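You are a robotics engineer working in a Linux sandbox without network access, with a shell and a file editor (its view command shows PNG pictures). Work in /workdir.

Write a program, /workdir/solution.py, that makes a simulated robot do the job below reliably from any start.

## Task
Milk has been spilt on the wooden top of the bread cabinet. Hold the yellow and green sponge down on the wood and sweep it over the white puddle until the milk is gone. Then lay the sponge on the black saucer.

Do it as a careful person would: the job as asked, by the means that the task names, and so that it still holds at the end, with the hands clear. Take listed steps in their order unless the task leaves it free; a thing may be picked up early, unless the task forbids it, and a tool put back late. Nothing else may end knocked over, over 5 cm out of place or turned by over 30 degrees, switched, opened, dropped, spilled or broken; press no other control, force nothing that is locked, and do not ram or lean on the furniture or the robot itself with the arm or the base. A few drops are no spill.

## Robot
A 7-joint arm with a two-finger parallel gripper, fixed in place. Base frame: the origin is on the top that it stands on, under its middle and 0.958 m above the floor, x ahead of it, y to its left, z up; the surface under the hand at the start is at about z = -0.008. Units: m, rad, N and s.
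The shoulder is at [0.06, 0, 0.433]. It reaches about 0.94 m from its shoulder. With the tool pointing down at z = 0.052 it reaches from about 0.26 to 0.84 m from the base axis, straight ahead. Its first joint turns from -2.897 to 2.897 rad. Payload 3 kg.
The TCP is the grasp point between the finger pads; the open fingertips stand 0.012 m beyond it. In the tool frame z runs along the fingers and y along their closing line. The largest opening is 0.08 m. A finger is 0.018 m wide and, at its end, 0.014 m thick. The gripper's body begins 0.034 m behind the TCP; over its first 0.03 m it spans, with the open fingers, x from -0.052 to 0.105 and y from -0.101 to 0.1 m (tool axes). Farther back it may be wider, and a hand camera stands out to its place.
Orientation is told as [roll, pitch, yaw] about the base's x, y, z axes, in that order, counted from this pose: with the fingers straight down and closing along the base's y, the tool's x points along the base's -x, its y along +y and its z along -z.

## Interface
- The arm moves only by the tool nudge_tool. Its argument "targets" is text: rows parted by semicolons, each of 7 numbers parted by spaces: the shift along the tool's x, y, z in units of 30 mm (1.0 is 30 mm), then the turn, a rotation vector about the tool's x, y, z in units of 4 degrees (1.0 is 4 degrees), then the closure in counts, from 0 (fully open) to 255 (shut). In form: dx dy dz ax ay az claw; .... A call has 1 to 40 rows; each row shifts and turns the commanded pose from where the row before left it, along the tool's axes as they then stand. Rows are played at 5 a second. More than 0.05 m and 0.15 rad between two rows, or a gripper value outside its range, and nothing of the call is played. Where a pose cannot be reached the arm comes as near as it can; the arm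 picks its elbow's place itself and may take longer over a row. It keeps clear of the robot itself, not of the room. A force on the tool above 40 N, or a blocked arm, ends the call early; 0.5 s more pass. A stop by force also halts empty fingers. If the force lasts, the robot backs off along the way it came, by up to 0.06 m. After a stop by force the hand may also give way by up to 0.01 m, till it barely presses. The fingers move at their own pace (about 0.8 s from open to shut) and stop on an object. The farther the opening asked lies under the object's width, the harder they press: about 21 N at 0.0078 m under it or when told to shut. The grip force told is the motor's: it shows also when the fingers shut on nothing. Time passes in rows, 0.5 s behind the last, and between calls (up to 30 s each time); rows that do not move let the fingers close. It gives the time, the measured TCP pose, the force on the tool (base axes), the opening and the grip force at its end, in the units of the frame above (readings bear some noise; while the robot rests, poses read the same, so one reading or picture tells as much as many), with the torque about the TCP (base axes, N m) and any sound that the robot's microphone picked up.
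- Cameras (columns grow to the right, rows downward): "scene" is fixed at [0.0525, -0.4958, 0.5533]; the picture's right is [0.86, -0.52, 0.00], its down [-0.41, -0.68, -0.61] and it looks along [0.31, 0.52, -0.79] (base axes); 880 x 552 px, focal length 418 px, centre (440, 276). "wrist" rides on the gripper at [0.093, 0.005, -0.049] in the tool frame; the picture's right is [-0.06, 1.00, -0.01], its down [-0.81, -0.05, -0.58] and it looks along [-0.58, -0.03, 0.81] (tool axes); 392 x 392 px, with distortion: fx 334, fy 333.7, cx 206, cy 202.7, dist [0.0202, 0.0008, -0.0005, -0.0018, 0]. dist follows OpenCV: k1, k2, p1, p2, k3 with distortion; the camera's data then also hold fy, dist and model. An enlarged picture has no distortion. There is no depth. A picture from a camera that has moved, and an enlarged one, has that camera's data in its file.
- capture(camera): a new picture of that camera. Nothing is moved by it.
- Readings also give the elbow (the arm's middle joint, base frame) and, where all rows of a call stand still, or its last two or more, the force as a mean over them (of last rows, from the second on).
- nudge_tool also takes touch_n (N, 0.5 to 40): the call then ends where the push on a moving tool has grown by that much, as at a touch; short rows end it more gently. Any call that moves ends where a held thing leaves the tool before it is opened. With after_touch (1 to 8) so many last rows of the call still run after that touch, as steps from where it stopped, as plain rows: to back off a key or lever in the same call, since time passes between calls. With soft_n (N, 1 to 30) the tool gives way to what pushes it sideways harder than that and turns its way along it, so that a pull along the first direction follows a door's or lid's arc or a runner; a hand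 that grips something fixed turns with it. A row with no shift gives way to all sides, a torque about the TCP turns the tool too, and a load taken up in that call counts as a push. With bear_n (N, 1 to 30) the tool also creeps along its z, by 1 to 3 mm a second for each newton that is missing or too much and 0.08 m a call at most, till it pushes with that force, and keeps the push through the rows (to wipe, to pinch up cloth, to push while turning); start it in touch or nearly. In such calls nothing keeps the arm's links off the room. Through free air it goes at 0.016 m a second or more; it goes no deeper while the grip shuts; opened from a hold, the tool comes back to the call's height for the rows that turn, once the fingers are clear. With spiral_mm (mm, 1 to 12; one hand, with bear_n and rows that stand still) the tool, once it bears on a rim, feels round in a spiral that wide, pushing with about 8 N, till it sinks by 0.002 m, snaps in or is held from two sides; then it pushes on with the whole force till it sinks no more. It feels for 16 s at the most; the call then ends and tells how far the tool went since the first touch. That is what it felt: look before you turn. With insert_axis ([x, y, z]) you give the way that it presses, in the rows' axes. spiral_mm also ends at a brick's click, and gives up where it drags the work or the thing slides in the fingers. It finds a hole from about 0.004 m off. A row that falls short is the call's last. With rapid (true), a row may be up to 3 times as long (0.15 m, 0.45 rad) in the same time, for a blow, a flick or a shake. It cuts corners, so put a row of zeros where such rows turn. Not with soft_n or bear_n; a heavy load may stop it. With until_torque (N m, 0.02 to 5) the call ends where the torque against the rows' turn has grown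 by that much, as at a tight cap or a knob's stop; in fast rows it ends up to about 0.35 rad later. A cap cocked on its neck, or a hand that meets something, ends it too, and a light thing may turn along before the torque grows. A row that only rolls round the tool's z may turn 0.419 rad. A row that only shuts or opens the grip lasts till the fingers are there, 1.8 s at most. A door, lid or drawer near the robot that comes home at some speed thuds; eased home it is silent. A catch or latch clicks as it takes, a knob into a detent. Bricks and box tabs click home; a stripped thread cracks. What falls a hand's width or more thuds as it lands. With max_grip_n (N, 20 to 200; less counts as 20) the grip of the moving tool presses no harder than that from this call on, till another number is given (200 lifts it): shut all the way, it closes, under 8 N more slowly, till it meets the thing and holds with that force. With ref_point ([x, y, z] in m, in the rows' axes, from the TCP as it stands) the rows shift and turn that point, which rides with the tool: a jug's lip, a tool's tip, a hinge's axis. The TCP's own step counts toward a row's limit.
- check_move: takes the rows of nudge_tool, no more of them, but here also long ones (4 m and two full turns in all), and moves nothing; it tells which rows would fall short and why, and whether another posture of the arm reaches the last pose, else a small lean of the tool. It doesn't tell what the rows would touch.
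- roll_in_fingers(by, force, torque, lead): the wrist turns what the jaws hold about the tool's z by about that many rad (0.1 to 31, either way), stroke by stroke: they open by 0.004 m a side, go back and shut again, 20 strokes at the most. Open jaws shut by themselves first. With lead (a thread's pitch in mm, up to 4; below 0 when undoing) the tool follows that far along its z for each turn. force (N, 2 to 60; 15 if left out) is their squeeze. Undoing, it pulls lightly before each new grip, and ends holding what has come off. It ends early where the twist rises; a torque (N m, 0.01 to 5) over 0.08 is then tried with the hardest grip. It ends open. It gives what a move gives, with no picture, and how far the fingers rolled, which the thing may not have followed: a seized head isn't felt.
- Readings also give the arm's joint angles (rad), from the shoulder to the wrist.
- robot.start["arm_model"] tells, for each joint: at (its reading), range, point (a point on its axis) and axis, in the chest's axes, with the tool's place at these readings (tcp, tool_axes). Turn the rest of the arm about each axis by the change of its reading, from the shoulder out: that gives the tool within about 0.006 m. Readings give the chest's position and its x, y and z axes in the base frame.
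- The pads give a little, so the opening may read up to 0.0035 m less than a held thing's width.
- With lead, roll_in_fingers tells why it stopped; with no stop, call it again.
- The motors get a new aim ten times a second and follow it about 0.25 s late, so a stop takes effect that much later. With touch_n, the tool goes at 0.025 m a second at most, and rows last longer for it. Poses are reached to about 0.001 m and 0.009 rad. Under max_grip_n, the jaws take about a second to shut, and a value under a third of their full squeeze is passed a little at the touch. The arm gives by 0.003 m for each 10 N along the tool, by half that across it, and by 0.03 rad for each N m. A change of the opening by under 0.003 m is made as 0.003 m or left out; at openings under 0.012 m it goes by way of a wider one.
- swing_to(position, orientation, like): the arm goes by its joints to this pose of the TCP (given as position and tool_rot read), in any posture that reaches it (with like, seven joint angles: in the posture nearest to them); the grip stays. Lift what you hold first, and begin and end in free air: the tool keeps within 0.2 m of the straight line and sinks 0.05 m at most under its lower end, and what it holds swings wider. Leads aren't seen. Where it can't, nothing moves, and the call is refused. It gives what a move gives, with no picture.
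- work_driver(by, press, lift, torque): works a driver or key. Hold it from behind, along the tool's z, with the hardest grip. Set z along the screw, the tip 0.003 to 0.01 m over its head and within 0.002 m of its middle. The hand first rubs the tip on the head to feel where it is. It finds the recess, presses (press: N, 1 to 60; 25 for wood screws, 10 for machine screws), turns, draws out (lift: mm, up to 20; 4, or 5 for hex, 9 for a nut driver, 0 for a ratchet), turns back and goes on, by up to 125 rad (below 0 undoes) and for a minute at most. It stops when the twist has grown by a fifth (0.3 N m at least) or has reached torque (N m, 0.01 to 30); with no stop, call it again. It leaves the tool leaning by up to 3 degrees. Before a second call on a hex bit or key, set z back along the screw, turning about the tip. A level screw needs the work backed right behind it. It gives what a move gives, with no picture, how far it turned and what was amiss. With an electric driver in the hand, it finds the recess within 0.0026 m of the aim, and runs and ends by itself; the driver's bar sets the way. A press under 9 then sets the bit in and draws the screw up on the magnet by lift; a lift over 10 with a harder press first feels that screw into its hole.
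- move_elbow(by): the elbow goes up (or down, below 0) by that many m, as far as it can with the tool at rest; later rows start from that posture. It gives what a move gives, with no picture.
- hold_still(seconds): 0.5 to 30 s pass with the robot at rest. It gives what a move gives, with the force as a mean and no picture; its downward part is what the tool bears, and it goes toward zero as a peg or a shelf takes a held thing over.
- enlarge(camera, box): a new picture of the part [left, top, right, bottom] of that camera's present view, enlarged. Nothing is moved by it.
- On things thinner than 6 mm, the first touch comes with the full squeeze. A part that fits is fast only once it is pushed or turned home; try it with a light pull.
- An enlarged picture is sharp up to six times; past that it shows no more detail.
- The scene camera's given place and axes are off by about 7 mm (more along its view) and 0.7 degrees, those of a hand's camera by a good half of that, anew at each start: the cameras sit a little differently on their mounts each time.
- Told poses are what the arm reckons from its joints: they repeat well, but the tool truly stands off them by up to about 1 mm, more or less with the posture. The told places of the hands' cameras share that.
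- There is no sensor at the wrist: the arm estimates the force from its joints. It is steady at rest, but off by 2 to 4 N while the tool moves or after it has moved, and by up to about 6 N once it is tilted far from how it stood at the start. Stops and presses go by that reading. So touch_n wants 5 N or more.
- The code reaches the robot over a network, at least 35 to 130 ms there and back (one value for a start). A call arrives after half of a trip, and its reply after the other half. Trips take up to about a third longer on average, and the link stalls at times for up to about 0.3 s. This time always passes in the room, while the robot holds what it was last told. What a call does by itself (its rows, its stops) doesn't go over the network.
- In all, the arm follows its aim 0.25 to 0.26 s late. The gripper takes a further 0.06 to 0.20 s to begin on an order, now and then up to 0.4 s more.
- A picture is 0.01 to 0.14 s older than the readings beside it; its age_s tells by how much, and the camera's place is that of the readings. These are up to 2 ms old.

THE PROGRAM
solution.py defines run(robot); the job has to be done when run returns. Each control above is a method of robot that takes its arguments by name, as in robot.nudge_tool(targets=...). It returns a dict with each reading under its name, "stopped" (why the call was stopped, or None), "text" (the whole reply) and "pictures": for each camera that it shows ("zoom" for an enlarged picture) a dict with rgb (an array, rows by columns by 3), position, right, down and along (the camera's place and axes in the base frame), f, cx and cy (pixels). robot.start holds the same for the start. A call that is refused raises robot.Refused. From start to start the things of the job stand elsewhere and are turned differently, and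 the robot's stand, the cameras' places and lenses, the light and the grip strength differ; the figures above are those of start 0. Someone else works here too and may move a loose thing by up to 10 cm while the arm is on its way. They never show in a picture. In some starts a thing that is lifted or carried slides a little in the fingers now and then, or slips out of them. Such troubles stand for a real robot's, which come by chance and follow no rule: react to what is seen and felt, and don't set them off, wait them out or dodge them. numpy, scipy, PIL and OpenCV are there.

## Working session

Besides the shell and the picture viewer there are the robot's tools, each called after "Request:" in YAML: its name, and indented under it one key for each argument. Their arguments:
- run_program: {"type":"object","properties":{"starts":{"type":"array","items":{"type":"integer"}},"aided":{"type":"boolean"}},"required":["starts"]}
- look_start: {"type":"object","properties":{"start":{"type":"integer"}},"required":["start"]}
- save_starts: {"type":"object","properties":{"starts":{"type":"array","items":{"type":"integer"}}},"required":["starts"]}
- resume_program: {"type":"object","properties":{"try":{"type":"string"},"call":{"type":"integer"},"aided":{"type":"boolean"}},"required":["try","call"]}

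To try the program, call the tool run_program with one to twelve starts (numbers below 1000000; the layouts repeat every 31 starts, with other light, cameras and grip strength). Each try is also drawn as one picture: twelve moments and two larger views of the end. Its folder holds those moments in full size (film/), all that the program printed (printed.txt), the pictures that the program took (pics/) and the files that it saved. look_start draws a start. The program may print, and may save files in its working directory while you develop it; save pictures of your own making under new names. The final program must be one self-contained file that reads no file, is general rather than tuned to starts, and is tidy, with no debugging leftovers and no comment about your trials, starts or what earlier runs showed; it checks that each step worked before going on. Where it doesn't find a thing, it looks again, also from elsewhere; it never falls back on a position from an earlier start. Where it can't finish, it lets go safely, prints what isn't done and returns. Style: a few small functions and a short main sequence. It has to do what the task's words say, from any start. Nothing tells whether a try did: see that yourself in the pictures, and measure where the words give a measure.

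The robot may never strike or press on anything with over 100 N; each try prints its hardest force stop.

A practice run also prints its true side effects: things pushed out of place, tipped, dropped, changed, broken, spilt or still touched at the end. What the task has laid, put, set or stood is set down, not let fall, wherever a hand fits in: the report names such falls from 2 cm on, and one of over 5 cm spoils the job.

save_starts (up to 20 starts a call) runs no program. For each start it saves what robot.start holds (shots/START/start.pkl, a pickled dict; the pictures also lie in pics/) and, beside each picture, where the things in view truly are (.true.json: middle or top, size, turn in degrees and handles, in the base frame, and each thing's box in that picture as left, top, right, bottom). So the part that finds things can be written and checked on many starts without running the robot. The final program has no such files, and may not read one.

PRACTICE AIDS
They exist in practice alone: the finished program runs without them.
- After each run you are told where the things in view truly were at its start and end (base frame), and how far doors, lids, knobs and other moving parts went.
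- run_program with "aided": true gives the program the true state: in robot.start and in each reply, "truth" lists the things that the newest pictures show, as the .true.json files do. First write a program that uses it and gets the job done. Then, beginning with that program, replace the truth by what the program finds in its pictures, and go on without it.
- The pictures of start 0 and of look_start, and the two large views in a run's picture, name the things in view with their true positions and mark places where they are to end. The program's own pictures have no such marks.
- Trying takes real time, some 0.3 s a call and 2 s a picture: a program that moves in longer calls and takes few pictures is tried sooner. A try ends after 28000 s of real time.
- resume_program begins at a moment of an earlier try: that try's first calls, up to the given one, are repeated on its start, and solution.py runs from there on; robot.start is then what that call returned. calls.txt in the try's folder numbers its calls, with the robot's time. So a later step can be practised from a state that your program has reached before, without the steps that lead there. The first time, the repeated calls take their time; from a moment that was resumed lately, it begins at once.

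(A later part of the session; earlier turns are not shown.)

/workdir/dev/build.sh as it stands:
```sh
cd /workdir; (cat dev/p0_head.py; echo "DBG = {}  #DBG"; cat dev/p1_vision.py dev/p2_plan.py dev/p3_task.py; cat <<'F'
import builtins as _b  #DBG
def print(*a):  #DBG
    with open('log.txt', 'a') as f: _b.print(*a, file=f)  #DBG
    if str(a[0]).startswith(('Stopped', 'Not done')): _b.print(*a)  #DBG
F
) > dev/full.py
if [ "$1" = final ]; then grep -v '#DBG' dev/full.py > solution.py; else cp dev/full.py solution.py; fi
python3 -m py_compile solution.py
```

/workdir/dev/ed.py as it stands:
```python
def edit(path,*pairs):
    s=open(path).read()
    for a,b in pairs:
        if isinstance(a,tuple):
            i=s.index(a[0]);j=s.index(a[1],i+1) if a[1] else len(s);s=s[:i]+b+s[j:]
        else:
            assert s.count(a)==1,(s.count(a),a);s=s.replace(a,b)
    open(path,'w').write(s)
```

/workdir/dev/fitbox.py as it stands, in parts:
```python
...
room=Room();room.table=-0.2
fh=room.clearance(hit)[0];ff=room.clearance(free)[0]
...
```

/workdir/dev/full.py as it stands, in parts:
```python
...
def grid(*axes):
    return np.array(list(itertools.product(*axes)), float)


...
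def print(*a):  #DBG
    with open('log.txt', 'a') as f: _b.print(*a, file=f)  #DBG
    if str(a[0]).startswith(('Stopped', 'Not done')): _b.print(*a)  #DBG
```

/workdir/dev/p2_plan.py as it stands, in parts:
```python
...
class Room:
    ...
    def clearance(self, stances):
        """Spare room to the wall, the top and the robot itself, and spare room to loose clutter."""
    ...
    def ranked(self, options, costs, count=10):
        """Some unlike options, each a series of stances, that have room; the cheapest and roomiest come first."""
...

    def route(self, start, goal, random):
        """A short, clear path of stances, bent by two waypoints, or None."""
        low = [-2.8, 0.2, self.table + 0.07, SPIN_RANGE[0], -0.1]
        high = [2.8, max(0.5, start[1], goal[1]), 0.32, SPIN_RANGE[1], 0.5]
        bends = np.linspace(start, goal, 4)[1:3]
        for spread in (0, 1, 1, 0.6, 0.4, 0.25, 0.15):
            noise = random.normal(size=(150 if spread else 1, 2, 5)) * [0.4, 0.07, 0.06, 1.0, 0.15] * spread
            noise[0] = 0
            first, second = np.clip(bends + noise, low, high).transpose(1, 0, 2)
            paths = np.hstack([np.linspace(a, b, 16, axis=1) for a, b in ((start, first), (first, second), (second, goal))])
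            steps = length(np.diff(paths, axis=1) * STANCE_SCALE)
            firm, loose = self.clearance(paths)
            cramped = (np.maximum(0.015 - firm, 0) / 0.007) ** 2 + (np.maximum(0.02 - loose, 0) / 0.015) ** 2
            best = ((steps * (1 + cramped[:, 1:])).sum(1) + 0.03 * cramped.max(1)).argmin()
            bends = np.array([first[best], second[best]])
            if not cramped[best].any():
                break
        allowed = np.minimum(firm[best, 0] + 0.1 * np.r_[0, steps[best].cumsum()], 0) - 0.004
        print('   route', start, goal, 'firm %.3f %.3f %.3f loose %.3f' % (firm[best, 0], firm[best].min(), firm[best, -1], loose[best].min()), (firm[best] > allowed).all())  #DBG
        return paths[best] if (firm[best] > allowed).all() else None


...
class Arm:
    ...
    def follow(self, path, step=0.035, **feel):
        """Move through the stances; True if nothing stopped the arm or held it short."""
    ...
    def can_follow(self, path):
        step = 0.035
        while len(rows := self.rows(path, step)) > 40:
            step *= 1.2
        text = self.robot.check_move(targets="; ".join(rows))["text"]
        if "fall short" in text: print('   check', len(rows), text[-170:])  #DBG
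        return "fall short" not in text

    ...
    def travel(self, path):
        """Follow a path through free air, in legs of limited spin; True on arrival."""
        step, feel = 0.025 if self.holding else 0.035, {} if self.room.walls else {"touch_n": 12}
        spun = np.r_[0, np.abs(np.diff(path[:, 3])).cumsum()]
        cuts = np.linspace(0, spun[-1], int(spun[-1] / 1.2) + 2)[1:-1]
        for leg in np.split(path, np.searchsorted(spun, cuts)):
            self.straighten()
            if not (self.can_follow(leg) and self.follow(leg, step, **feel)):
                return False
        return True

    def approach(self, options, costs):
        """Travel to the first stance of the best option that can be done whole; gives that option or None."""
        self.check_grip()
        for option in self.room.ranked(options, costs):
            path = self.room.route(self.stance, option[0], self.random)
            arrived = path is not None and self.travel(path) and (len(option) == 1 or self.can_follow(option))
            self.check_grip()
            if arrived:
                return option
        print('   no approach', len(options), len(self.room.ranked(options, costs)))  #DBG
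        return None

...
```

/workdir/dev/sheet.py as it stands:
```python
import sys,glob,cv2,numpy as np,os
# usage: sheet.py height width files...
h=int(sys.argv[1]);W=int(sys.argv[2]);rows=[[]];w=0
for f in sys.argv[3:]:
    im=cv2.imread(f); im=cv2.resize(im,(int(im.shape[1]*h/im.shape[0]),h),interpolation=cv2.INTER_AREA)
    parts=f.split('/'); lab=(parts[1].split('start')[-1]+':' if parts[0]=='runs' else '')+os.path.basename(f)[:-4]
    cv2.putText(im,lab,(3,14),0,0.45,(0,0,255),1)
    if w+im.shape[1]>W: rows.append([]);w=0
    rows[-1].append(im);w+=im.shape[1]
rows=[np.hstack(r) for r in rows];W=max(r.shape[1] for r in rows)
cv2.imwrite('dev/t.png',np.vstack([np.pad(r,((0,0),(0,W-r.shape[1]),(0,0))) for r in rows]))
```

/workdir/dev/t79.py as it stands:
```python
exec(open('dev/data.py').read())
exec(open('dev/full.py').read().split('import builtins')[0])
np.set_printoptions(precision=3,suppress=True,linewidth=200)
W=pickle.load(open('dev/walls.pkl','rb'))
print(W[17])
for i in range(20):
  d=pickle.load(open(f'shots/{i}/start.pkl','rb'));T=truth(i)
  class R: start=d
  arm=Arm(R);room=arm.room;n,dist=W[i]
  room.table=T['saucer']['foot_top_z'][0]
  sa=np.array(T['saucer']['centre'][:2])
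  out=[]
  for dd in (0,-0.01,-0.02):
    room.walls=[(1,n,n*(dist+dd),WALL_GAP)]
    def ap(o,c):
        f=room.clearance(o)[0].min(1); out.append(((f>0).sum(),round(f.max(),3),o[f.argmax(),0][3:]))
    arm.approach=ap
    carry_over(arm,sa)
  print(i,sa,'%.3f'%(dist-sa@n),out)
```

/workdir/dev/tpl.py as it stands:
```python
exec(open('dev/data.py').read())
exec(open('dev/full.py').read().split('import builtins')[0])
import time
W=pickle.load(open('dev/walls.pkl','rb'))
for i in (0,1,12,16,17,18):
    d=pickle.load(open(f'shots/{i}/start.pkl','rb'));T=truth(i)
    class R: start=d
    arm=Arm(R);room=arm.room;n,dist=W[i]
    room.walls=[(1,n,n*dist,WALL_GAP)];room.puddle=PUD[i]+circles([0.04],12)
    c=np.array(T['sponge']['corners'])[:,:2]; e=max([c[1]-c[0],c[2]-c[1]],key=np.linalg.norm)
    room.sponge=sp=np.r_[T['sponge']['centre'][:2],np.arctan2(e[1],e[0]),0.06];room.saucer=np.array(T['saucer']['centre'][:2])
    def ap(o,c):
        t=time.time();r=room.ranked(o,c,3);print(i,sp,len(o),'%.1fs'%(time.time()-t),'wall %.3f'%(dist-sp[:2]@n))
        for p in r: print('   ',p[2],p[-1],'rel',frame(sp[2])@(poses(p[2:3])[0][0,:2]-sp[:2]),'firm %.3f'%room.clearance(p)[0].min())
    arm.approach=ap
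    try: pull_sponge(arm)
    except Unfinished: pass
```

```bash
cd /workdir && cat > dev/fitbox2.py <<'EOF'
exec(open('dev/fitbox.py').read().split('def gap')[0])
print(np.c_[hit,fh][fh>0])
for B in (grid([0], [-0.045, 0, 0.045], [-0.007], [0.022]),grid([0], [-0.047, 0, 0.047], [-0.005], [0.022]),grid([0], [-0.048, 0, 0.048], [0.002,-0.02], [0.016]),grid([0], [-0.05, 0, 0.05], [0.0,-0.02], [0.018])):
    FINGER_BALLS=B;fh=room.clearance(hit)[0];ff=room.clearance(free)[0];print((fh>0).sum(),fh.max().round(4),(ff<0).sum())
EOF
python3 dev/fitbox2.py; python3 dev/tpl.py; python3 dev/t79.py | grep -E "^(0|2|3|8|16|17) " | sed 's/np.int64//g;s/np.float64//g;s/array//g' | cut -c1-200
```

```text
Counter({(None, False): 280, ("the arm would meet the robot's body", True): 70})
hits 70 missed by model 7 free 12401 wrongly barred 181
[[ 1.824  0.258  0.09   2.183  0.555  0.   ]
 [ 1.173  0.246  0.035  2.717  0.53   0.001]
 [ 0.937  0.258  0.05   0.956  0.332  0.002]
 [ 1.017  0.233  0.11   2.898  0.566  0.   ]
 [ 1.031  0.244  0.04   2.804  0.352  0.003]
 [ 0.877  0.237  0.04   0.774  0.633  0.004]
 [-2.005  0.215  0.035 -0.679  0.547  0.001]]
7 0.0038 181
5 0.0032 227
7 0.0039 212
7 0.0032 243
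0 [ 0.051 -0.249  1.302  0.06 ] 22656 1.4s wall 0.441
    [-1.64   0.289  0.045 -1.771  0.1  ] [-1.7    0.313  0.045 -1.711  0.1  ] rel [-0.041 -0.   ] firm 0.036
    [-1.64   0.289  0.045  1.371  0.1  ] [-1.7    0.313  0.045  1.431  0.1  ] rel [-0.041 -0.   ] firm 0.043
    [-1.64   0.289  0.045 -1.771  0.1  ] [-1.652  0.319  0.045 -1.759  0.1  ] rel [-0.041 -0.   ] firm 0.036
1 [0.231 0.205 1.794 0.06 ] 12084 0.5s wall 0.235
    [0.987 0.294 0.045 2.378 0.2  ] [0.838 0.307 0.045 1.327 0.2  ] rel [0.041 0.   ] firm 0.022
    [0.987 0.294 0.045 2.378 0.1  ] [0.838 0.307 0.045 1.327 0.1  ] rel [0.041 0.   ] firm 0.016
    [0.987 0.294 0.045 2.378 0.3  ] [0.838 0.307 0.045 1.327 0.3  ] rel [0.041 0.   ] firm 0.030
12 [ 0.022 -0.195 -2.973  0.06 ] 21594 1.3s wall 0.581
    [-1.941  0.217  0.045  3.431  0.3  ] [-1.517  0.262  0.045  3.007  0.3  ] rel [0.041 0.   ] firm 0.018
    [-1.941  0.217  0.045  3.431  0.4  ] [-1.517  0.262  0.045  3.007  0.4  ] rel [0.041 0.   ] firm 0.014
    [-1.941  0.217  0.045  3.431  0.3  ] [-1.516  0.25   0.045  2.705  0.3  ] rel [0.041 0.   ] firm 0.018
16 [ 0.037 -0.191  3.03   0.06 ] 24426 1.3s wall 0.390
    [-1.9    0.197  0.045  3.359  0.4  ] [-1.884  0.277  0.045  3.343  0.4  ] rel [ 0.041 -0.   ] firm 0.013
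    [-1.9    0.197  0.045  3.359  0.4  ] [-1.784  0.272  0.045  3.243  0.4  ] rel [ 0.041 -0.   ] firm 0.013
    [-1.9    0.197  0.045  3.359  0.4  ] [-1.688  0.261  0.045  3.147  0.4  ] rel [ 0.041 -0.   ] firm 0.013
17 [ 0.015 -0.216  1.914  0.06 ] 19470 0.9s wall 0.564
    [-1.693  0.257  0.045 -1.106  0.1  ] [-1.628  0.303  0.045 -1.171  0.1  ] rel [-0.041 -0.   ] firm 0.021
    [-1.693  0.257  0.045  2.036  0.1  ] [-1.628  0.303  0.045  1.971  0.1  ] rel [-0.041 -0.   ] firm 0.020
    [-1.693  0.257  0.045 -1.106  0.1  ] [-1.692  0.288  0.045 -1.406  0.1  ] rel [-0.041 -0.   ] firm 0.021
18 [ 0.206  0.223 -2.538  0.06 ] 20886 1.3s wall 0.250
    [1.078 0.277 0.045 2.667 0.3  ] [0.97  0.276 0.045 2.775 0.3  ] rel [ 0.    -0.026] firm 0.019
    [1.078 0.277 0.045 2.667 0.3  ] [0.986 0.292 0.045 2.759 0.3  ] rel [ 0.    -0.026] firm 0.019
    [1.078 0.277 0.045 2.667 0.3  ] [1.025 0.303 0.045 2.72  0.3  ] rel [ 0.    -0.026] firm 0.019
0 [ 0.265 -0.03 ] 0.205 [((1686), (0.036), ([0.221, 0.56 ])), ((2810), (0.047), ([-0.073,  0.42 ])), ((1458), (0.03), ([0.21, 0.56])), ((2582), (0.043), ([0.168, 0.42 ])), ((1207), (0.026), ([0.21, 0.
2 [0.304 0.137] 0.167 [((2562), (0.051), ([0.066, 0.28 ])), ((2814), (0.055), ([-0.003,  0.14 ])), ((2310), (0.046), ([0.039, 0.21 ])), ((2562), (0.055), ([-0.003,  0.14 ])), ((2134), (0.04), ([0.004,
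3 [0.213 0.273] 0.288 [((3511), (0.052), ([2.618, 0.07 ])), ((3511), (0.054), ([2.88, 0.  ])), ((3511), (0.052), ([2.618, 0.07 ])), ((3511), (0.054), ([2.88, 0.  ])), ((3511), (0.052), ([2.618, 0.07 ]
8 [0.145 0.316] 0.163 [((2531), (0.052), ([2.904, 0.   ])), ((2531), (0.052), ([3.189, 0.   ])), ((2300), (0.049), ([2.927, 0.07 ])), ((2300), (0.049), ([2.927, 0.07 ])), ((2034), (0.044), ([2.927, 0.
16 [ 0.304 -0.111] 0.117 [((801), (0.027), ([0.48, 0.21])), ((1406), (0.036), ([0.484, 0.21 ])), ((405), (0.017), ([0.455, 0.21 ])), ((902), (0.026), ([0.484, 0.21 ])), ((145), (0.015), ([0.484, 0.21 
17 [0.223 0.153] 0.158 [((358), (0.016), ([2.101, 0.42 ])), ((640), (0.025), ([2.39, 0.35])), ((266), (0.012), ([2.336, 0.42 ])), ((548), (0.015), ([2.39, 0.35])), ((120), (0.004), ([2.128, 0.42 ])), 
```

```bash
cd /workdir && python3 - <<'EOF'
import sys;sys.path.insert(0,'dev')
from ed import edit
edit('dev/p2_plan.py',
("[-0.045, 0, 0.045], [-0.007], [0.022]","[-0.047, 0, 0.047], [-0.005], [0.022]"),
("            if not (self.can_follow(leg) and self.follow(leg, step, **feel)):","            if not self.follow(leg, step, **feel):"),
("self.travel(path) and (len(option) == 1 or self.can_follow(option))","self.can_follow(np.vstack([path, option])) and self.travel(path)"),
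('''    def route(self, start, goal, random):
        """A short, clear path of stances, bent by two waypoints, or None."""''',
'''    def route(self, start, goal, berth, random):
        """A short, clear path of stances, bent by two waypoints to keep that berth where it can, or None."""'''),
("np.maximum(0.015 - firm, 0) / 0.007","np.maximum(berth - firm, 0) / 0.007"),
('''        for option in self.room.ranked(options, costs):
            path = self.room.route(self.stance, option[0], self.random)''',
'''        for failures, option in enumerate(self.room.ranked(options, costs)):
            path = self.room.route(self.stance, option[0], 0.015 + 0.015 * (failures % 3), self.random)'''))
EOF
sh dev/build.sh; grep -v "wall\|straighten" runs/017_start95/log.txt | head -42 | cut -c1-170; python3 dev/sheet.py 300 1500 $(ls runs/017_start95/pics/*.png | head -9)
```

```text
mode N
   route [ 0.933  0.372  0.25  -0.933  0.   ] [-0.862  0.465  0.259 -0.852  0.   ] firm -0.017 -0.017 0.134 loose 1.000 True
  t7 28 {} [-0.864  0.465  0.259 -0.853 -0.   ] F [0.6, 0.4, -1.6] g 0.0799 0.0 q [-0.1  0.1 -0.8  2.5  0.1  0.6  0.8]  []
locate puddle [ 0.361 -0.487] -> None 
   route [-0.864  0.465  0.259 -0.853 -0.   ] [-1.174  0.482  0.234  0.747  0.   ] firm 0.134 0.134 0.134 loose 1.000 True
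  t10 7 {} [-1.014  0.473  0.246 -0.072  0.003] F [2.1, -0.3, -2.0] g 0.0799 0.0 q [-0.3  0.1 -0.7  2.5  0.2  0.6 -0.1]  []
  t12 8 {} [-1.174  0.483  0.235  0.75   0.001] F [0.9, 0.4, -1.7] g 0.0799 0.0 q [-0.5  0.2 -0.7  2.5  0.2  0.5 -0.9]  []
locate puddle [ 0.361 -0.487] -> None 
   route [-1.174  0.483  0.235  0.75   0.001] [ 2.955  0.42   0.244 -0.939  0.   ] firm 0.134 -0.031 0.022 loose 1.000 False
   route [-1.174  0.483  0.235  0.75   0.001] [ 2.969  0.417  0.266 -1.166  0.   ] firm 0.134 -0.031 0.028 loose 1.000 False
   route [-1.174  0.483  0.235  0.75   0.001] [ 2.896  0.411  0.269 -0.919  0.   ] firm 0.134 -0.032 0.016 loose 1.000 False
   route [-1.174  0.483  0.235  0.75   0.001] [ 2.975  0.478  0.252 -1.658  0.   ] firm 0.134 -0.056 0.027 loose 1.000 False
   route [-1.174  0.483  0.235  0.75   0.001] [ 2.904  0.396  0.297 -0.809  0.   ] firm 0.134 -0.034 0.021 loose 1.000 False
   route [-1.174  0.483  0.235  0.75   0.001] [ 2.982  0.447  0.266 -1.42   0.   ] firm 0.134 -0.034 0.027 loose 1.000 False
   route [-1.174  0.483  0.235  0.75   0.001] [ 2.892  0.406  0.301 -0.69   0.   ] firm 0.134 -0.031 0.022 loose 1.000 False
   route [-1.174  0.483  0.235  0.75   0.001] [ 2.991  0.458  0.25  -1.283  0.066] firm 0.134 -0.033 0.031 loose 1.000 False
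   route [-1.174  0.483  0.235  0.75   0.001] [ 3.006  0.431  0.259 -1.166  0.   ] firm 0.134 -0.033 0.033 loose 1.000 False
   route [-1.174  0.483  0.235  0.75   0.001] [ 2.971  0.422  0.285 -1.157  0.   ] firm 0.134 -0.030 0.030 loose 1.000 False
   no approach 2000 10
locate puddle [-0.403  0.209] -> None 
   route [-1.174  0.483  0.235  0.75   0.001] [ 2.914  0.388  0.259 -0.787  0.   ] firm 0.134 -0.036 0.020 loose 1.000 False
   route [-1.174  0.483  0.235  0.75   0.001] [ 2.953  0.421  0.24  -1.206  0.   ] firm 0.134 -0.040 0.021 loose 1.000 False
   route [-1.174  0.483  0.235  0.75   0.001] [ 2.956  0.419  0.247 -1.283  0.   ] firm 0.134 -0.036 0.022 loose 1.000 False
   route [-1.174  0.483  0.235  0.75   0.001] [ 2.901  0.406  0.262 -0.946  0.024] firm 0.134 -0.032 0.016 loose 1.000 False
   route [-1.174  0.483  0.235  0.75   0.001] [ 2.885  0.401  0.266 -0.478  0.   ] firm 0.134 -0.037 0.017 loose 1.000 False
   route [-1.174  0.483  0.235  0.75   0.001] [ 2.88   0.404  0.251 -0.754  0.   ] firm 0.134 -0.025 0.011 loose 1.000 False
   route [-1.174  0.483  0.235  0.75   0.001] [ 2.92   0.421  0.247 -1.155  0.   ] firm 0.134 -0.031 0.014 loose 1.000 False
   route [-1.174  0.483  0.235  0.75   0.001] [ 2.875  0.403  0.282 -0.776  0.   ] firm 0.134 -0.035 0.016 loose 1.000 False
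   route [-1.174  0.483  0.235  0.75   0.001] [ 2.969  0.398  0.281 -0.89   0.   ] firm 0.134 -0.033 0.037 loose 1.000 False
   route [-1.174  0.483  0.235  0.75   0.001] [ 2.967  0.439  0.255 -1.473  0.   ] firm 0.134 -0.041 0.024 loose 1.000 False
   no approach 2000 10
locate puddle [-0.403  0.209] -> None 
   route [-1.174  0.483  0.235  0.75   0.001] [-1.199  0.463  0.261  0.633  0.   ] firm 0.134 0.131 0.131 loose 1.000 True
  t19 2 {} [-1.198  0.462  0.26   0.626 -0.007] F [1.1, 0.4, -1.0] g 0.0799 0.0 q [-0.4  0.1 -0.7  2.5  0.1  0.6 -0.7]  []
   route [-1.198  0.462  0.26   0.626 -0.007] [-0.2    0.292  0.272  0.445  0.142] firm 0.130 0.021 0.021 loose 1.000 True
  t23 12 {} [-0.2    0.291  0.274  0.451  0.137] F [0.7, 0.5, -0.6] g 0.0799 0.1 q [ 0.  -0.5 -0.3  3.  -0.2  0.8 -0.3]  []
   route [-0.2    0.291  0.274  0.451  0.137] [-0.683  0.281  0.301  0.382  0.194] firm 0.019 0.019 0.030 loose 1.000 True
  t25 5 {} [-0.687  0.28   0.301  0.382  0.201] F [1.7, 1.5, -2.1] g 0.0799 0.2 q [-0.3 -0.6 -0.4  2.9 -0.2  1.  -0.2]  []
   route [-0.687  0.28   0.301  0.382  0.201] [-0.995  0.241  0.263  0.501  0.462] firm 0.032 0.032 0.040 loose 1.000 True
  t27 3 {} [-0.993  0.241  0.263  0.499  0.464] F [2.4, 0.6, -0.1] g 0.0799 0.1 q [-0.5 -0.4 -0.6  2.9 -0.2  1.1 -0.3]  []
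locate puddle [ 0.238 -0.137] -> [ 0.238 -0.137] 
clutter 0 inf
```

View /workdir/dev/t.png

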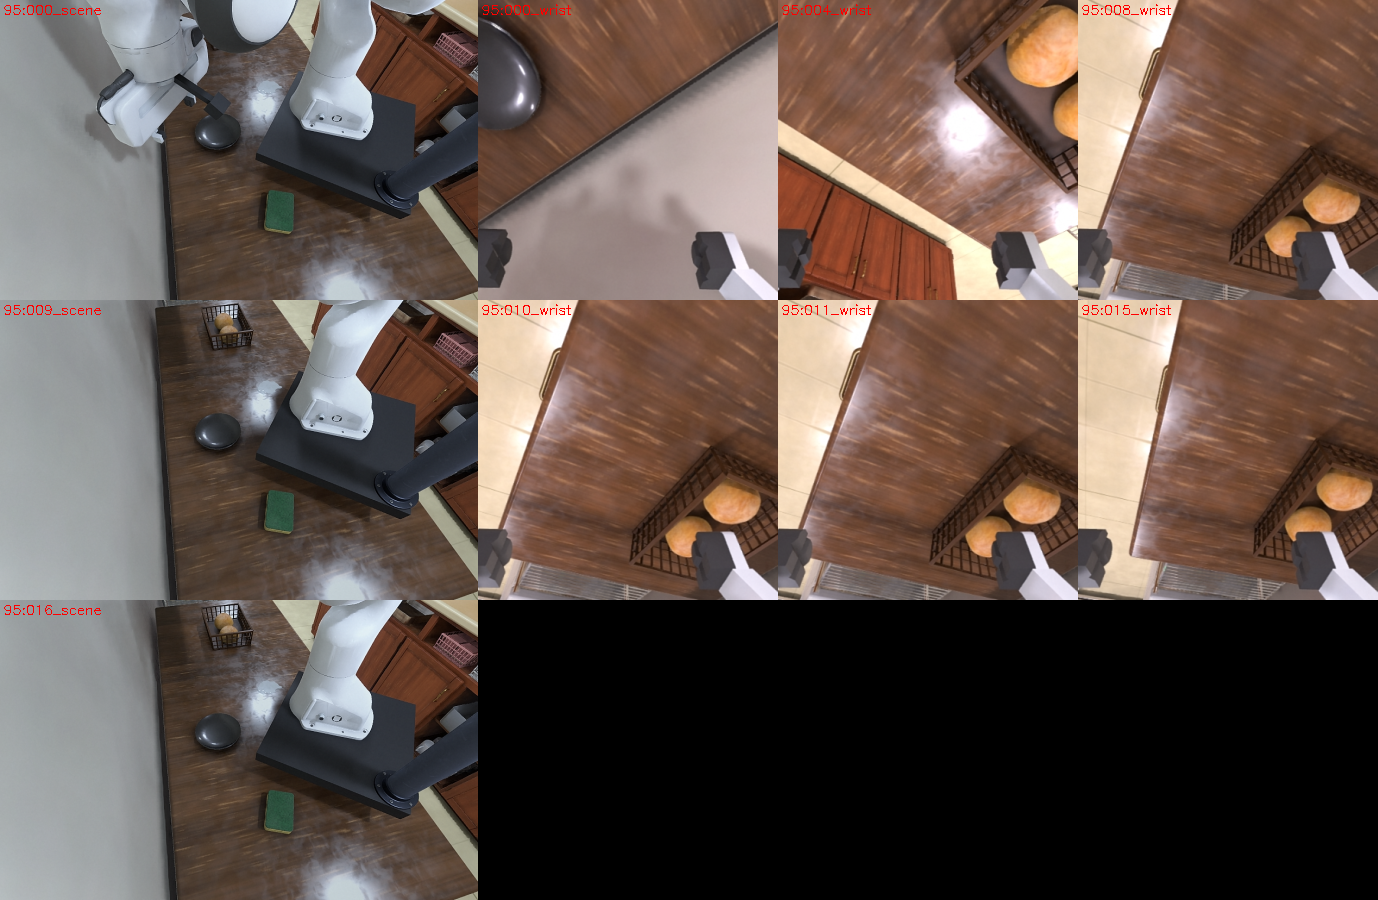

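```bash
cd /workdir && sh dev/build.sh && wc -l solution.py && cat dev/p0_head.py dev/p1_vision.py
```

```text
999 solution.py
"""Wipe the spilt milk off the cabinet with the sponge, then lay the sponge on the saucer."""
import contextlib
import itertools

import cv2
import numpy as np
from scipy import ndimage, signal
from scipy.spatial import cKDTree
from scipy.spatial.transform import Rotation

# The things (m).
SPONGE_LENGTH, SPONGE_WIDTH, SPONGE_HEIGHT = 0.09, 0.06, 0.032
SQUEEZED_LENGTH = 0.1
SAUCER_RADIUS, SAUCER_HEIGHT, SAUCER_FLOOR = 0.072, 0.021, 0.011
CLUTTER_HEIGHT = 0.08
WALL_GAP = 0.02
TABLE_DOUBT = 0.02

# The robot (m, rad).
SHOULDER = np.array([0.06, 0.0, 0.433])
UPPER_ARM, FOREARM = 0.3266, 0.3928
UPPER_ARM_CRANK, FOREARM_CRANK = 0.255, 0.212
WRIST_BACK, WRIST_ASIDE = 0.207, 0.088
PLATE = np.array([[-0.2, -0.13, 0.07], [0.145, 0.21, 0.1]])
POLE = np.array([-0.16, 0.165])
FOOT_RADIUS = 0.115
FINGERTIP, OPEN = 0.012, 0.08
SPIN_RANGE = (-1.95, 3.52)
DOWN = np.diag([-1.0, 1.0, -1.0])

# The way of working (m, N). Heights are those of the TCP over the wood.
GRIP_GAP, LOOSE_GAP = 0.034, 0.067
GRIP_HEIGHT, PULL_HEIGHT = 0.023, 0.045
HOVER = 0.06
WIPE_FORCE, SLACK = 5, 2.5


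class Dropped(Exception):
    """The sponge has slipped out of the fingers."""


class Unfinished(Exception):
    """A step of the job could not be done."""


def grid(*axes):
    return np.array(list(itertools.product(*axes)), float)


def heading(angle):
    return np.stack([np.cos(angle), np.sin(angle)], -1)


def circles(radii, count):
    return np.vstack([radius * heading(2 * np.pi * np.arange(count) / count) for radius in radii])


def frame(angle):
    return heading(angle + np.array([0, np.pi / 2]))


def length(vectors):
    return np.linalg.norm(vectors, axis=-1)


def wrap(angle, period=2 * np.pi):
    return (angle + period / 2) % period - period / 2


def tool_pose(reading):
    return np.array(reading["position"]), Rotation.from_euler("xyz", reading["tool_rot"]).as_matrix() @ DOWN


# ---------------------------------------------------------------- seeing

def robot_balls(reading):
    """Balls (centre, radius) that cover the robot as it stands."""
    tcp, axes = tool_pose(reading)
    roll, elbow = reading["joint angles"][6], np.array(reading["elbow"])

    def hand(*point):
        return tcp + axes @ point

    wrist = hand(WRIST_ASIDE * np.cos(roll), -WRIST_ASIDE * np.sin(roll), -WRIST_BACK)
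    links = [([0.03, 0, 0.15], SHOULDER, 0.095), (SHOULDER, elbow, 0.1), (elbow, wrist, 0.1),
             (wrist, hand(0, 0, -0.24), 0.07), (hand(0, 0, -0.24), hand(0, 0, -0.12), 0.06),
             (hand(0, -0.07, -0.06), hand(0, 0.07, -0.06), 0.043),
             (hand(0, -0.07, -0.11), hand(0, 0.07, -0.1), 0.052),
             (hand(0.03, 0, -0.1), hand(0.095, 0, -0.055), 0.028),
             (hand(0, -0.05, 0), hand(0, 0.05, 0), 0.02), ([*POLE, 0.1], [*POLE, 0.8], 0.045)]
    return [(centre, radius) for a, b, radius in links for centre in np.linspace(a, b, 10)]


class Picture:
    """A camera picture, with each pixel's ray and what the robot leaves free of it."""

    def __init__(self, camera, reading, on_hand, horizon=np.inf):
        self.on_hand = on_hand
        self.eye = np.array(camera["position"])
        self.axes = np.array([camera["right"], camera["down"], camera["along"]])
        self.lens = np.array([[camera["f"], 0, camera["cx"]],
                              [0, camera.get("fy") or camera["f"], camera["cy"]], [0, 0, 1]])
        rgb = camera["rgb"]
        if camera.get("dist") is not None:
            maps = cv2.initUndistortRectifyMap(self.lens, np.array(camera["dist"], float), None, self.lens,
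                                               rgb.shape[1::-1], cv2.CV_32FC1)
            rgb = cv2.remap(rgb, *maps, cv2.INTER_LINEAR, borderMode=cv2.BORDER_REPLICATE)
        logs = np.log(cv2.GaussianBlur(rgb.astype(np.float32), (0, 0), 0.7) + 8)
        self.red, self.green, self.blue = cv2.split(logs)
        self.warmth = self.red - self.blue
        rows, columns = np.indices(rgb.shape[:2])
        rays = np.dstack([columns, rows, np.ones_like(rows)]) @ np.linalg.inv(self.lens).T @ self.axes
        self.rays = (rays / length(rays)[..., None]).astype(np.float32)
        self.free = ~self.robot_pixels(reading) & (rows < camera["cy"] + camera["f"] * horizon)
        near = self.free & (length(self.on_plane(0) - SHOULDER[:2]) < 0.7)
        brown = near & (self.warmth > 0.3) & (self.blue < np.log(95)) & (self.red > self.green - 0.05)
        lime = 2 * self.green - self.red - self.blue
        self.wood_warmth, self.wood_blue, wood_lime = 0.6, np.log(55), 0.0
        if brown.sum() > 200:
            self.wood_warmth, self.wood_blue, wood_lime = np.median(np.dstack([self.warmth, self.blue, lime])[brown], 0)
        self.lime = lime - wood_lime
        self.grey = self.warmth < 0.6 * self.wood_warmth
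        self.wood = ~self.grey & (self.blue < self.wood_blue + 0.6)
        self.black = self.grey & (self.blue < self.wood_blue + 1.1)
        self.greenness = np.minimum(self.green - self.red, 1.5 * (self.green - self.blue))

    def robot_pixels(self, reading):
        with np.errstate(divide="ignore", invalid="ignore"):
            reach = (PLATE - self.eye)[:, None, None] / self.rays
        hidden = np.maximum(reach.min(0).max(-1), 0) < reach.max(0).min(-1)
        balls = robot_balls(reading)
        if self.on_hand:
            tcp, axes = tool_pose(reading)
            aside = reading["finger_gap"] / 2 + 0.012
            balls = [(tcp + axes @ point, 0.017) for point in grid([0], [-aside, aside], [-0.015, 0.004])]
        for centre, radius in balls:
            offset = (centre - self.eye).astype(np.float32)
            hidden |= self.rays @ offset > np.sqrt(max(offset @ offset - radius ** 2, 0))
        return hidden

    def on_plane(self, z, pixels=Ellipsis):
        """Where the pixels' rays meet the level z."""
        rays = self.rays[pixels]
        return self.eye[:2] + rays[..., :2] * (z - self.eye[2]) / np.minimum(rays[..., 2:], -1e-3)

    def project(self, places, z):
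        seen = (np.insert(places, 2, z, axis=-1) - self.eye) @ self.axes.T @ self.lens.T
        return np.where(seen[..., 2:] > 0.01, seen[..., :2] / np.maximum(seen[..., 2:], 0.01), -9)

    def at(self, layer, places, z):
        """A layer's values where it shows these places; zero outside the picture."""
        return ndimage.map_coordinates(layer, self.project(places, z).T[::-1], order=0)

    def shows(self, mask, places, z):
        """Whether some of the places are in view, and nearly all of those lie in the mask."""
        free = self.at(self.free, places, z)
        return free.sum() >= 3 and self.at(mask, places, z)[free].mean() > 0.9

    def from_above(self, z, cell, *layers):
        """The level z as a map: each cell's place, whether it is in view, and the layers there."""
        ticks = np.arange(-0.85, 0.85, cell)
        places = np.dstack(np.meshgrid(ticks[ticks > -0.45], ticks)) + SHOULDER[:2]
        pixels = self.project(places, z).astype(np.float32)
        free, *maps = (cv2.remap(layer.astype(np.float32), pixels, None, cv2.INTER_LINEAR)
                       for layer in (self.free, *layers))
        return (places, free > 0.99, *maps)


def grow(mask, pixels):
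    """The mask made wider by so many pixels, or narrower below 0."""
    brush = cv2.getStructuringElement(cv2.MORPH_ELLIPSE, (2 * abs(pixels) + 1,) * 2)
    return (cv2.dilate if pixels > 0 else cv2.erode)(mask.astype(np.uint8), brush, borderValue=0) > 0


def blobs(mask, least):
    _, labels, stats, _ = cv2.connectedComponentsWithStats(mask.astype(np.uint8), connectivity=4)
    return (labels == i for i in np.flatnonzero(stats[:, cv2.CC_STAT_AREA] >= least) if i)


def slope(layer):
    """The layer's gradient per pixel, as complex numbers."""
    return (cv2.Sobel(layer, cv2.CV_32F, 1, 0) + 1j * cv2.Sobel(layer, cv2.CV_32F, 0, 1)) / 8


def footprints(picture, masks, bottom, top, rough):
    """Rectangles (x, y, direction, long side, short side) of blocks between two levels that look like the masks."""
    cut = ~grow(picture.free, -2) & (not rough)
    for blob in (blob for mask in masks for blob in blobs(grow(grow(mask & picture.free, -1), 1), 80)):
        points = picture.on_plane(top, blob)
        points = points[picture.at(blob, points, bottom)]
        if len(points) < 40 or cut[blob].any() or length(points.mean(0) - SHOULDER[:2]) > 0.8:
            continue
        outline = cv2.convexHull(points.astype(np.float32) * 1000)
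        centre, sides, angle = cv2.minAreaRect(outline)
        if rough or cv2.contourArea(outline) > 0.8 * sides[0] * sides[1]:
            direction = np.radians(angle + 90 * (sides[0] < sides[1]))
            yield centre[0] / 1000, centre[1] / 1000, direction, max(sides) / 1000, min(sides) / 1000


def find_sponge(picture, table, rough=False):
    """(x, y, direction of the long side, width seen from above) of the sponge, or None.

    Its green face, on the wood or raised by the saucer, is the surest sign. Failing that, its whole outline
    is fitted, lying flat or on its side. For a rough place a part of the green face will do.
    """
    greens = [picture.greenness > level for level in (0.1, 0.17, 0.25, 0.35)]
    wholes = [picture.lime > level for level in (0.2, 0.3)]
    face = SPONGE_HEIGHT - 0.004
    guesses = [(0, greens, face, face, SPONGE_WIDTH),
               (1, greens, face + 0.018, face + 0.018, SPONGE_WIDTH),
               (2, wholes, 0.002, SPONGE_HEIGHT - 0.002, SPONGE_WIDTH),
               (2, wholes, 0.002, SPONGE_WIDTH - 0.002, SPONGE_HEIGHT)]
    fits = []
    for doubt, masks, bottom, top, width in guesses:
        for *place, long, short in footprints(picture, masks, table + bottom, table + top, rough and masks is greens):
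            misfit = np.hypot(long - SPONGE_LENGTH, short - width)
            DBG.setdefault('sponge', []).append([top, *place, long, short, misfit])  #DBG
            if misfit < (0.055 if rough and doubt == 0 else 0.017):
                fits.append((misfit >= 0.017, doubt, misfit, *place, width))
    return np.array(min(fits)[3:]) if fits else None


def find_overhang(picture, reading):
    """How far the held sponge's middle lies beyond the TCP, by the near edge of its green face, or None."""
    face = max(blobs(grow(picture.greenness > 0.12, -2), 8000), key=np.sum, default=None)
    if face is None:
        return None
    tcp, axes = tool_pose(reading)
    eye, rays = (picture.eye - tcp) @ axes, picture.rays[face] @ axes
    return SQUEEZED_LENGTH / 2 - np.percentile(eye[0] - eye[2] * rays[:, 0] / rays[:, 2], 99.8)


def find_saucer(picture, table, rough=False, cell=0.002):
    """(x, y) of a dark, colourless disc with a round rim of the saucer's size, or None."""
    glossy_black = np.maximum(picture.black, 0.7 * picture.grey)
    green_or_yellow = (picture.greenness > 0.25) | (picture.lime > 0.3) & (picture.greenness > -0.35)
    places, seen, black, wood, red, warmth, sponge = picture.from_above(
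        table + SAUCER_HEIGHT, cell, glossy_black, picture.wood, picture.red, picture.warmth, green_or_yellow)
    sponge = grow(grow(sponge > 0.5, -5), 9)
    black, seen = np.maximum(black, grow(sponge, 8)), grow(seen, -2)
    ticks = np.arange(-50, 51) * cell
    spoke = ticks[None] + 1j * ticks[:, None]
    beyond = np.abs(spoke) - SAUCER_RADIUS

    def mean(layer, shape, where=seen, least_share=0.3):
        total, share = (signal.fftconvolve(a, b / np.abs(b).sum(), "same").real
                        for a, b in ((layer * where, shape), (1.0 * where, np.abs(shape))))
        return total / np.maximum(share, least_share)

    edges = slope(red) ** 2 + slope(warmth) ** 2
    edges /= np.abs(edges) + 0.03 ** 2
    rims = [(np.abs(beyond - extra) < 0.003) * np.exp(-2j * np.angle(spoke)) for extra in (-0.004, 0, 0.003)]
    roundness = np.max([mean(edges, rim, seen & ~sponge, 0.45) for rim in rims], 0)
    darkness, on_wood = mean(black, beyond < -0.008), mean(wood, np.abs(beyond - 0.016) < 0.008)
    score = roundness * darkness ** 2 * np.minimum(2.5 * on_wood, 1)
    score[(length(places - SHOULDER[:2]) > 0.8) | (length(places) < FOOT_RADIUS + 0.045)] = 0
    if picture.on_hand:
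        score[length(places - picture.eye[:2]) > 0.1 + picture.eye[2]] *= 0.5
    best = np.unravel_index(score.argmax(), score.shape)
    DBG['saucer'] = (score[best], places[best], roundness[best], darkness[best], on_wood[best])  #DBG
    return places[best] if score[best] > (0.35 if rough else 0.5) else None


def find_puddle(picture, table, rough=False):
    """Points of an even, white, sharply edged patch with wood all round it, or None. Glare has no such edge."""
    steep = np.abs(slope(picture.blue))
    edged = grow(steep > 0.07, 3) & grow(picture.free, -3)
    places = picture.on_plane(table)
    white = picture.free & (picture.warmth < 0.4 * picture.wood_warmth) & (picture.greenness < 0.12)
    white &= length(places - SHOULDER[:2]) < 0.8
    best, most = None, 0.25 if rough else 0.78
    for level in np.arange(picture.wood_blue + 0.6, 5.6, 0.05):
        for blob in blobs(grow(grow(white & (np.abs(picture.blue - level) < 0.08), -2), 2), 150):
            points = places[grow(blob, 1)]
            narrow, wide = sorted(cv2.minAreaRect(points.astype(np.float32))[1])
            if not 0.06 < wide < min(0.16, (2.1 if rough else 1.6) * narrow) or np.median(steep[blob]) > 0.014:
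                continue
            ring = points.mean(0) + circles(wide / 2 + np.array([0.015, 0.03, 0.045]), 60)
            free = picture.at(picture.free, ring, table)
            wood = picture.at(picture.warmth, ring, table) > np.median(picture.warmth[blob]) + 0.2
            score = edged[grow(blob, 1) & ~blob].mean() * min((wood & free).mean() / max(0.9 * free.mean(), 0.6), 1)
            DBG.setdefault('puddle', []).append([*points.mean(0), score, wide, narrow])  #DBG
            if score > most:
                best, most = points[::len(points) // 1500 + 1], score
    return best


def find_wall_foot(picture, table, inside, cell=0.004):
    """Points of the straight, shaded line where the wood meets a pale wall beyond the inside places."""
    pale = picture.grey & (picture.blue > picture.wood_blue + 0.25)
    places, seen, wood, pale, light = picture.from_above(table, cell, picture.wood, pale, picture.green)
    wood = grow(grow((wood > 0.5) & seen, -3), 3)
    pale = (pale > 0.5) & seen
    cells = np.argwhere(wood & ~grow(wood, -1) & grow(seen, -2))
    points = places[tuple(cells.T)]
    best, most = np.empty((0, 2)), 0.1 / cell
    for normal in heading(np.radians(np.arange(0, 360, 1.5))):
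        def at(layer, offset):
            return ndimage.map_coordinates(layer, (cells + normal[::-1] * offset / cell).T, order=0)

        out = points @ normal
        fitting = at(wood, -0.03) & at(pale, 0.06) & ~at(wood, 0.03) & ~at(wood, 0.15)
        fitting &= at(light, 0.01) < at(light, 0.05) - 0.12
        fitting &= (out > max(0.22, (inside @ normal).max() + 0.02, picture.eye[:2] @ normal + 0.09)) & (out < 0.75)
        if fitting.sum() > most:
            votes = (np.abs(out[fitting, None] - out[fitting]) < 0.006).sum(1)
            distance = out[fitting][votes.argmax()]
            line = points[fitting & (np.abs(out - distance) < 0.006)]
            behind = places[wood][places[wood] @ normal > distance + 0.02]
            score = len(line) - (length(behind - line.mean(0)) < 0.3).sum() / 20
            if score > most:
                best, most = line, score
    return best


def find_clutter(picture, table):
    """Points of dark, busy structure, such as a basket, which the wood's straight grain lacks."""
    usual = cv2.medianBlur((picture.red * 45).astype(np.uint8), 31) / 45
    busy = cv2.cornerMinEigenVal(picture.red, 11) > 0.004
    return picture.on_plane(table + 0.015, busy & (picture.red < usual - 0.2) & grow(picture.free, -8) & ~grow(
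        grow(picture.grey, -2), 6))


def looks_clean(picture, table, places):
    """Which of the places are in plain view and have no sharply edged white at or near them."""
    pale = picture.grey & (picture.blue > picture.wood_blue + 0.5)
    white = grow(pale & grow(np.abs(slope(picture.blue)) > 0.09, 4), -1) & picture.free
    sponge = grow(picture.lime > 0.3, -3)
    plain = grow(picture.free & ~sponge & (picture.blue < picture.wood_blue + 1.0), -4)
    return picture.at(plain, places, table) & (cKDTree(picture.on_plane(table, white)).query(places)[0] > 0.012)
```

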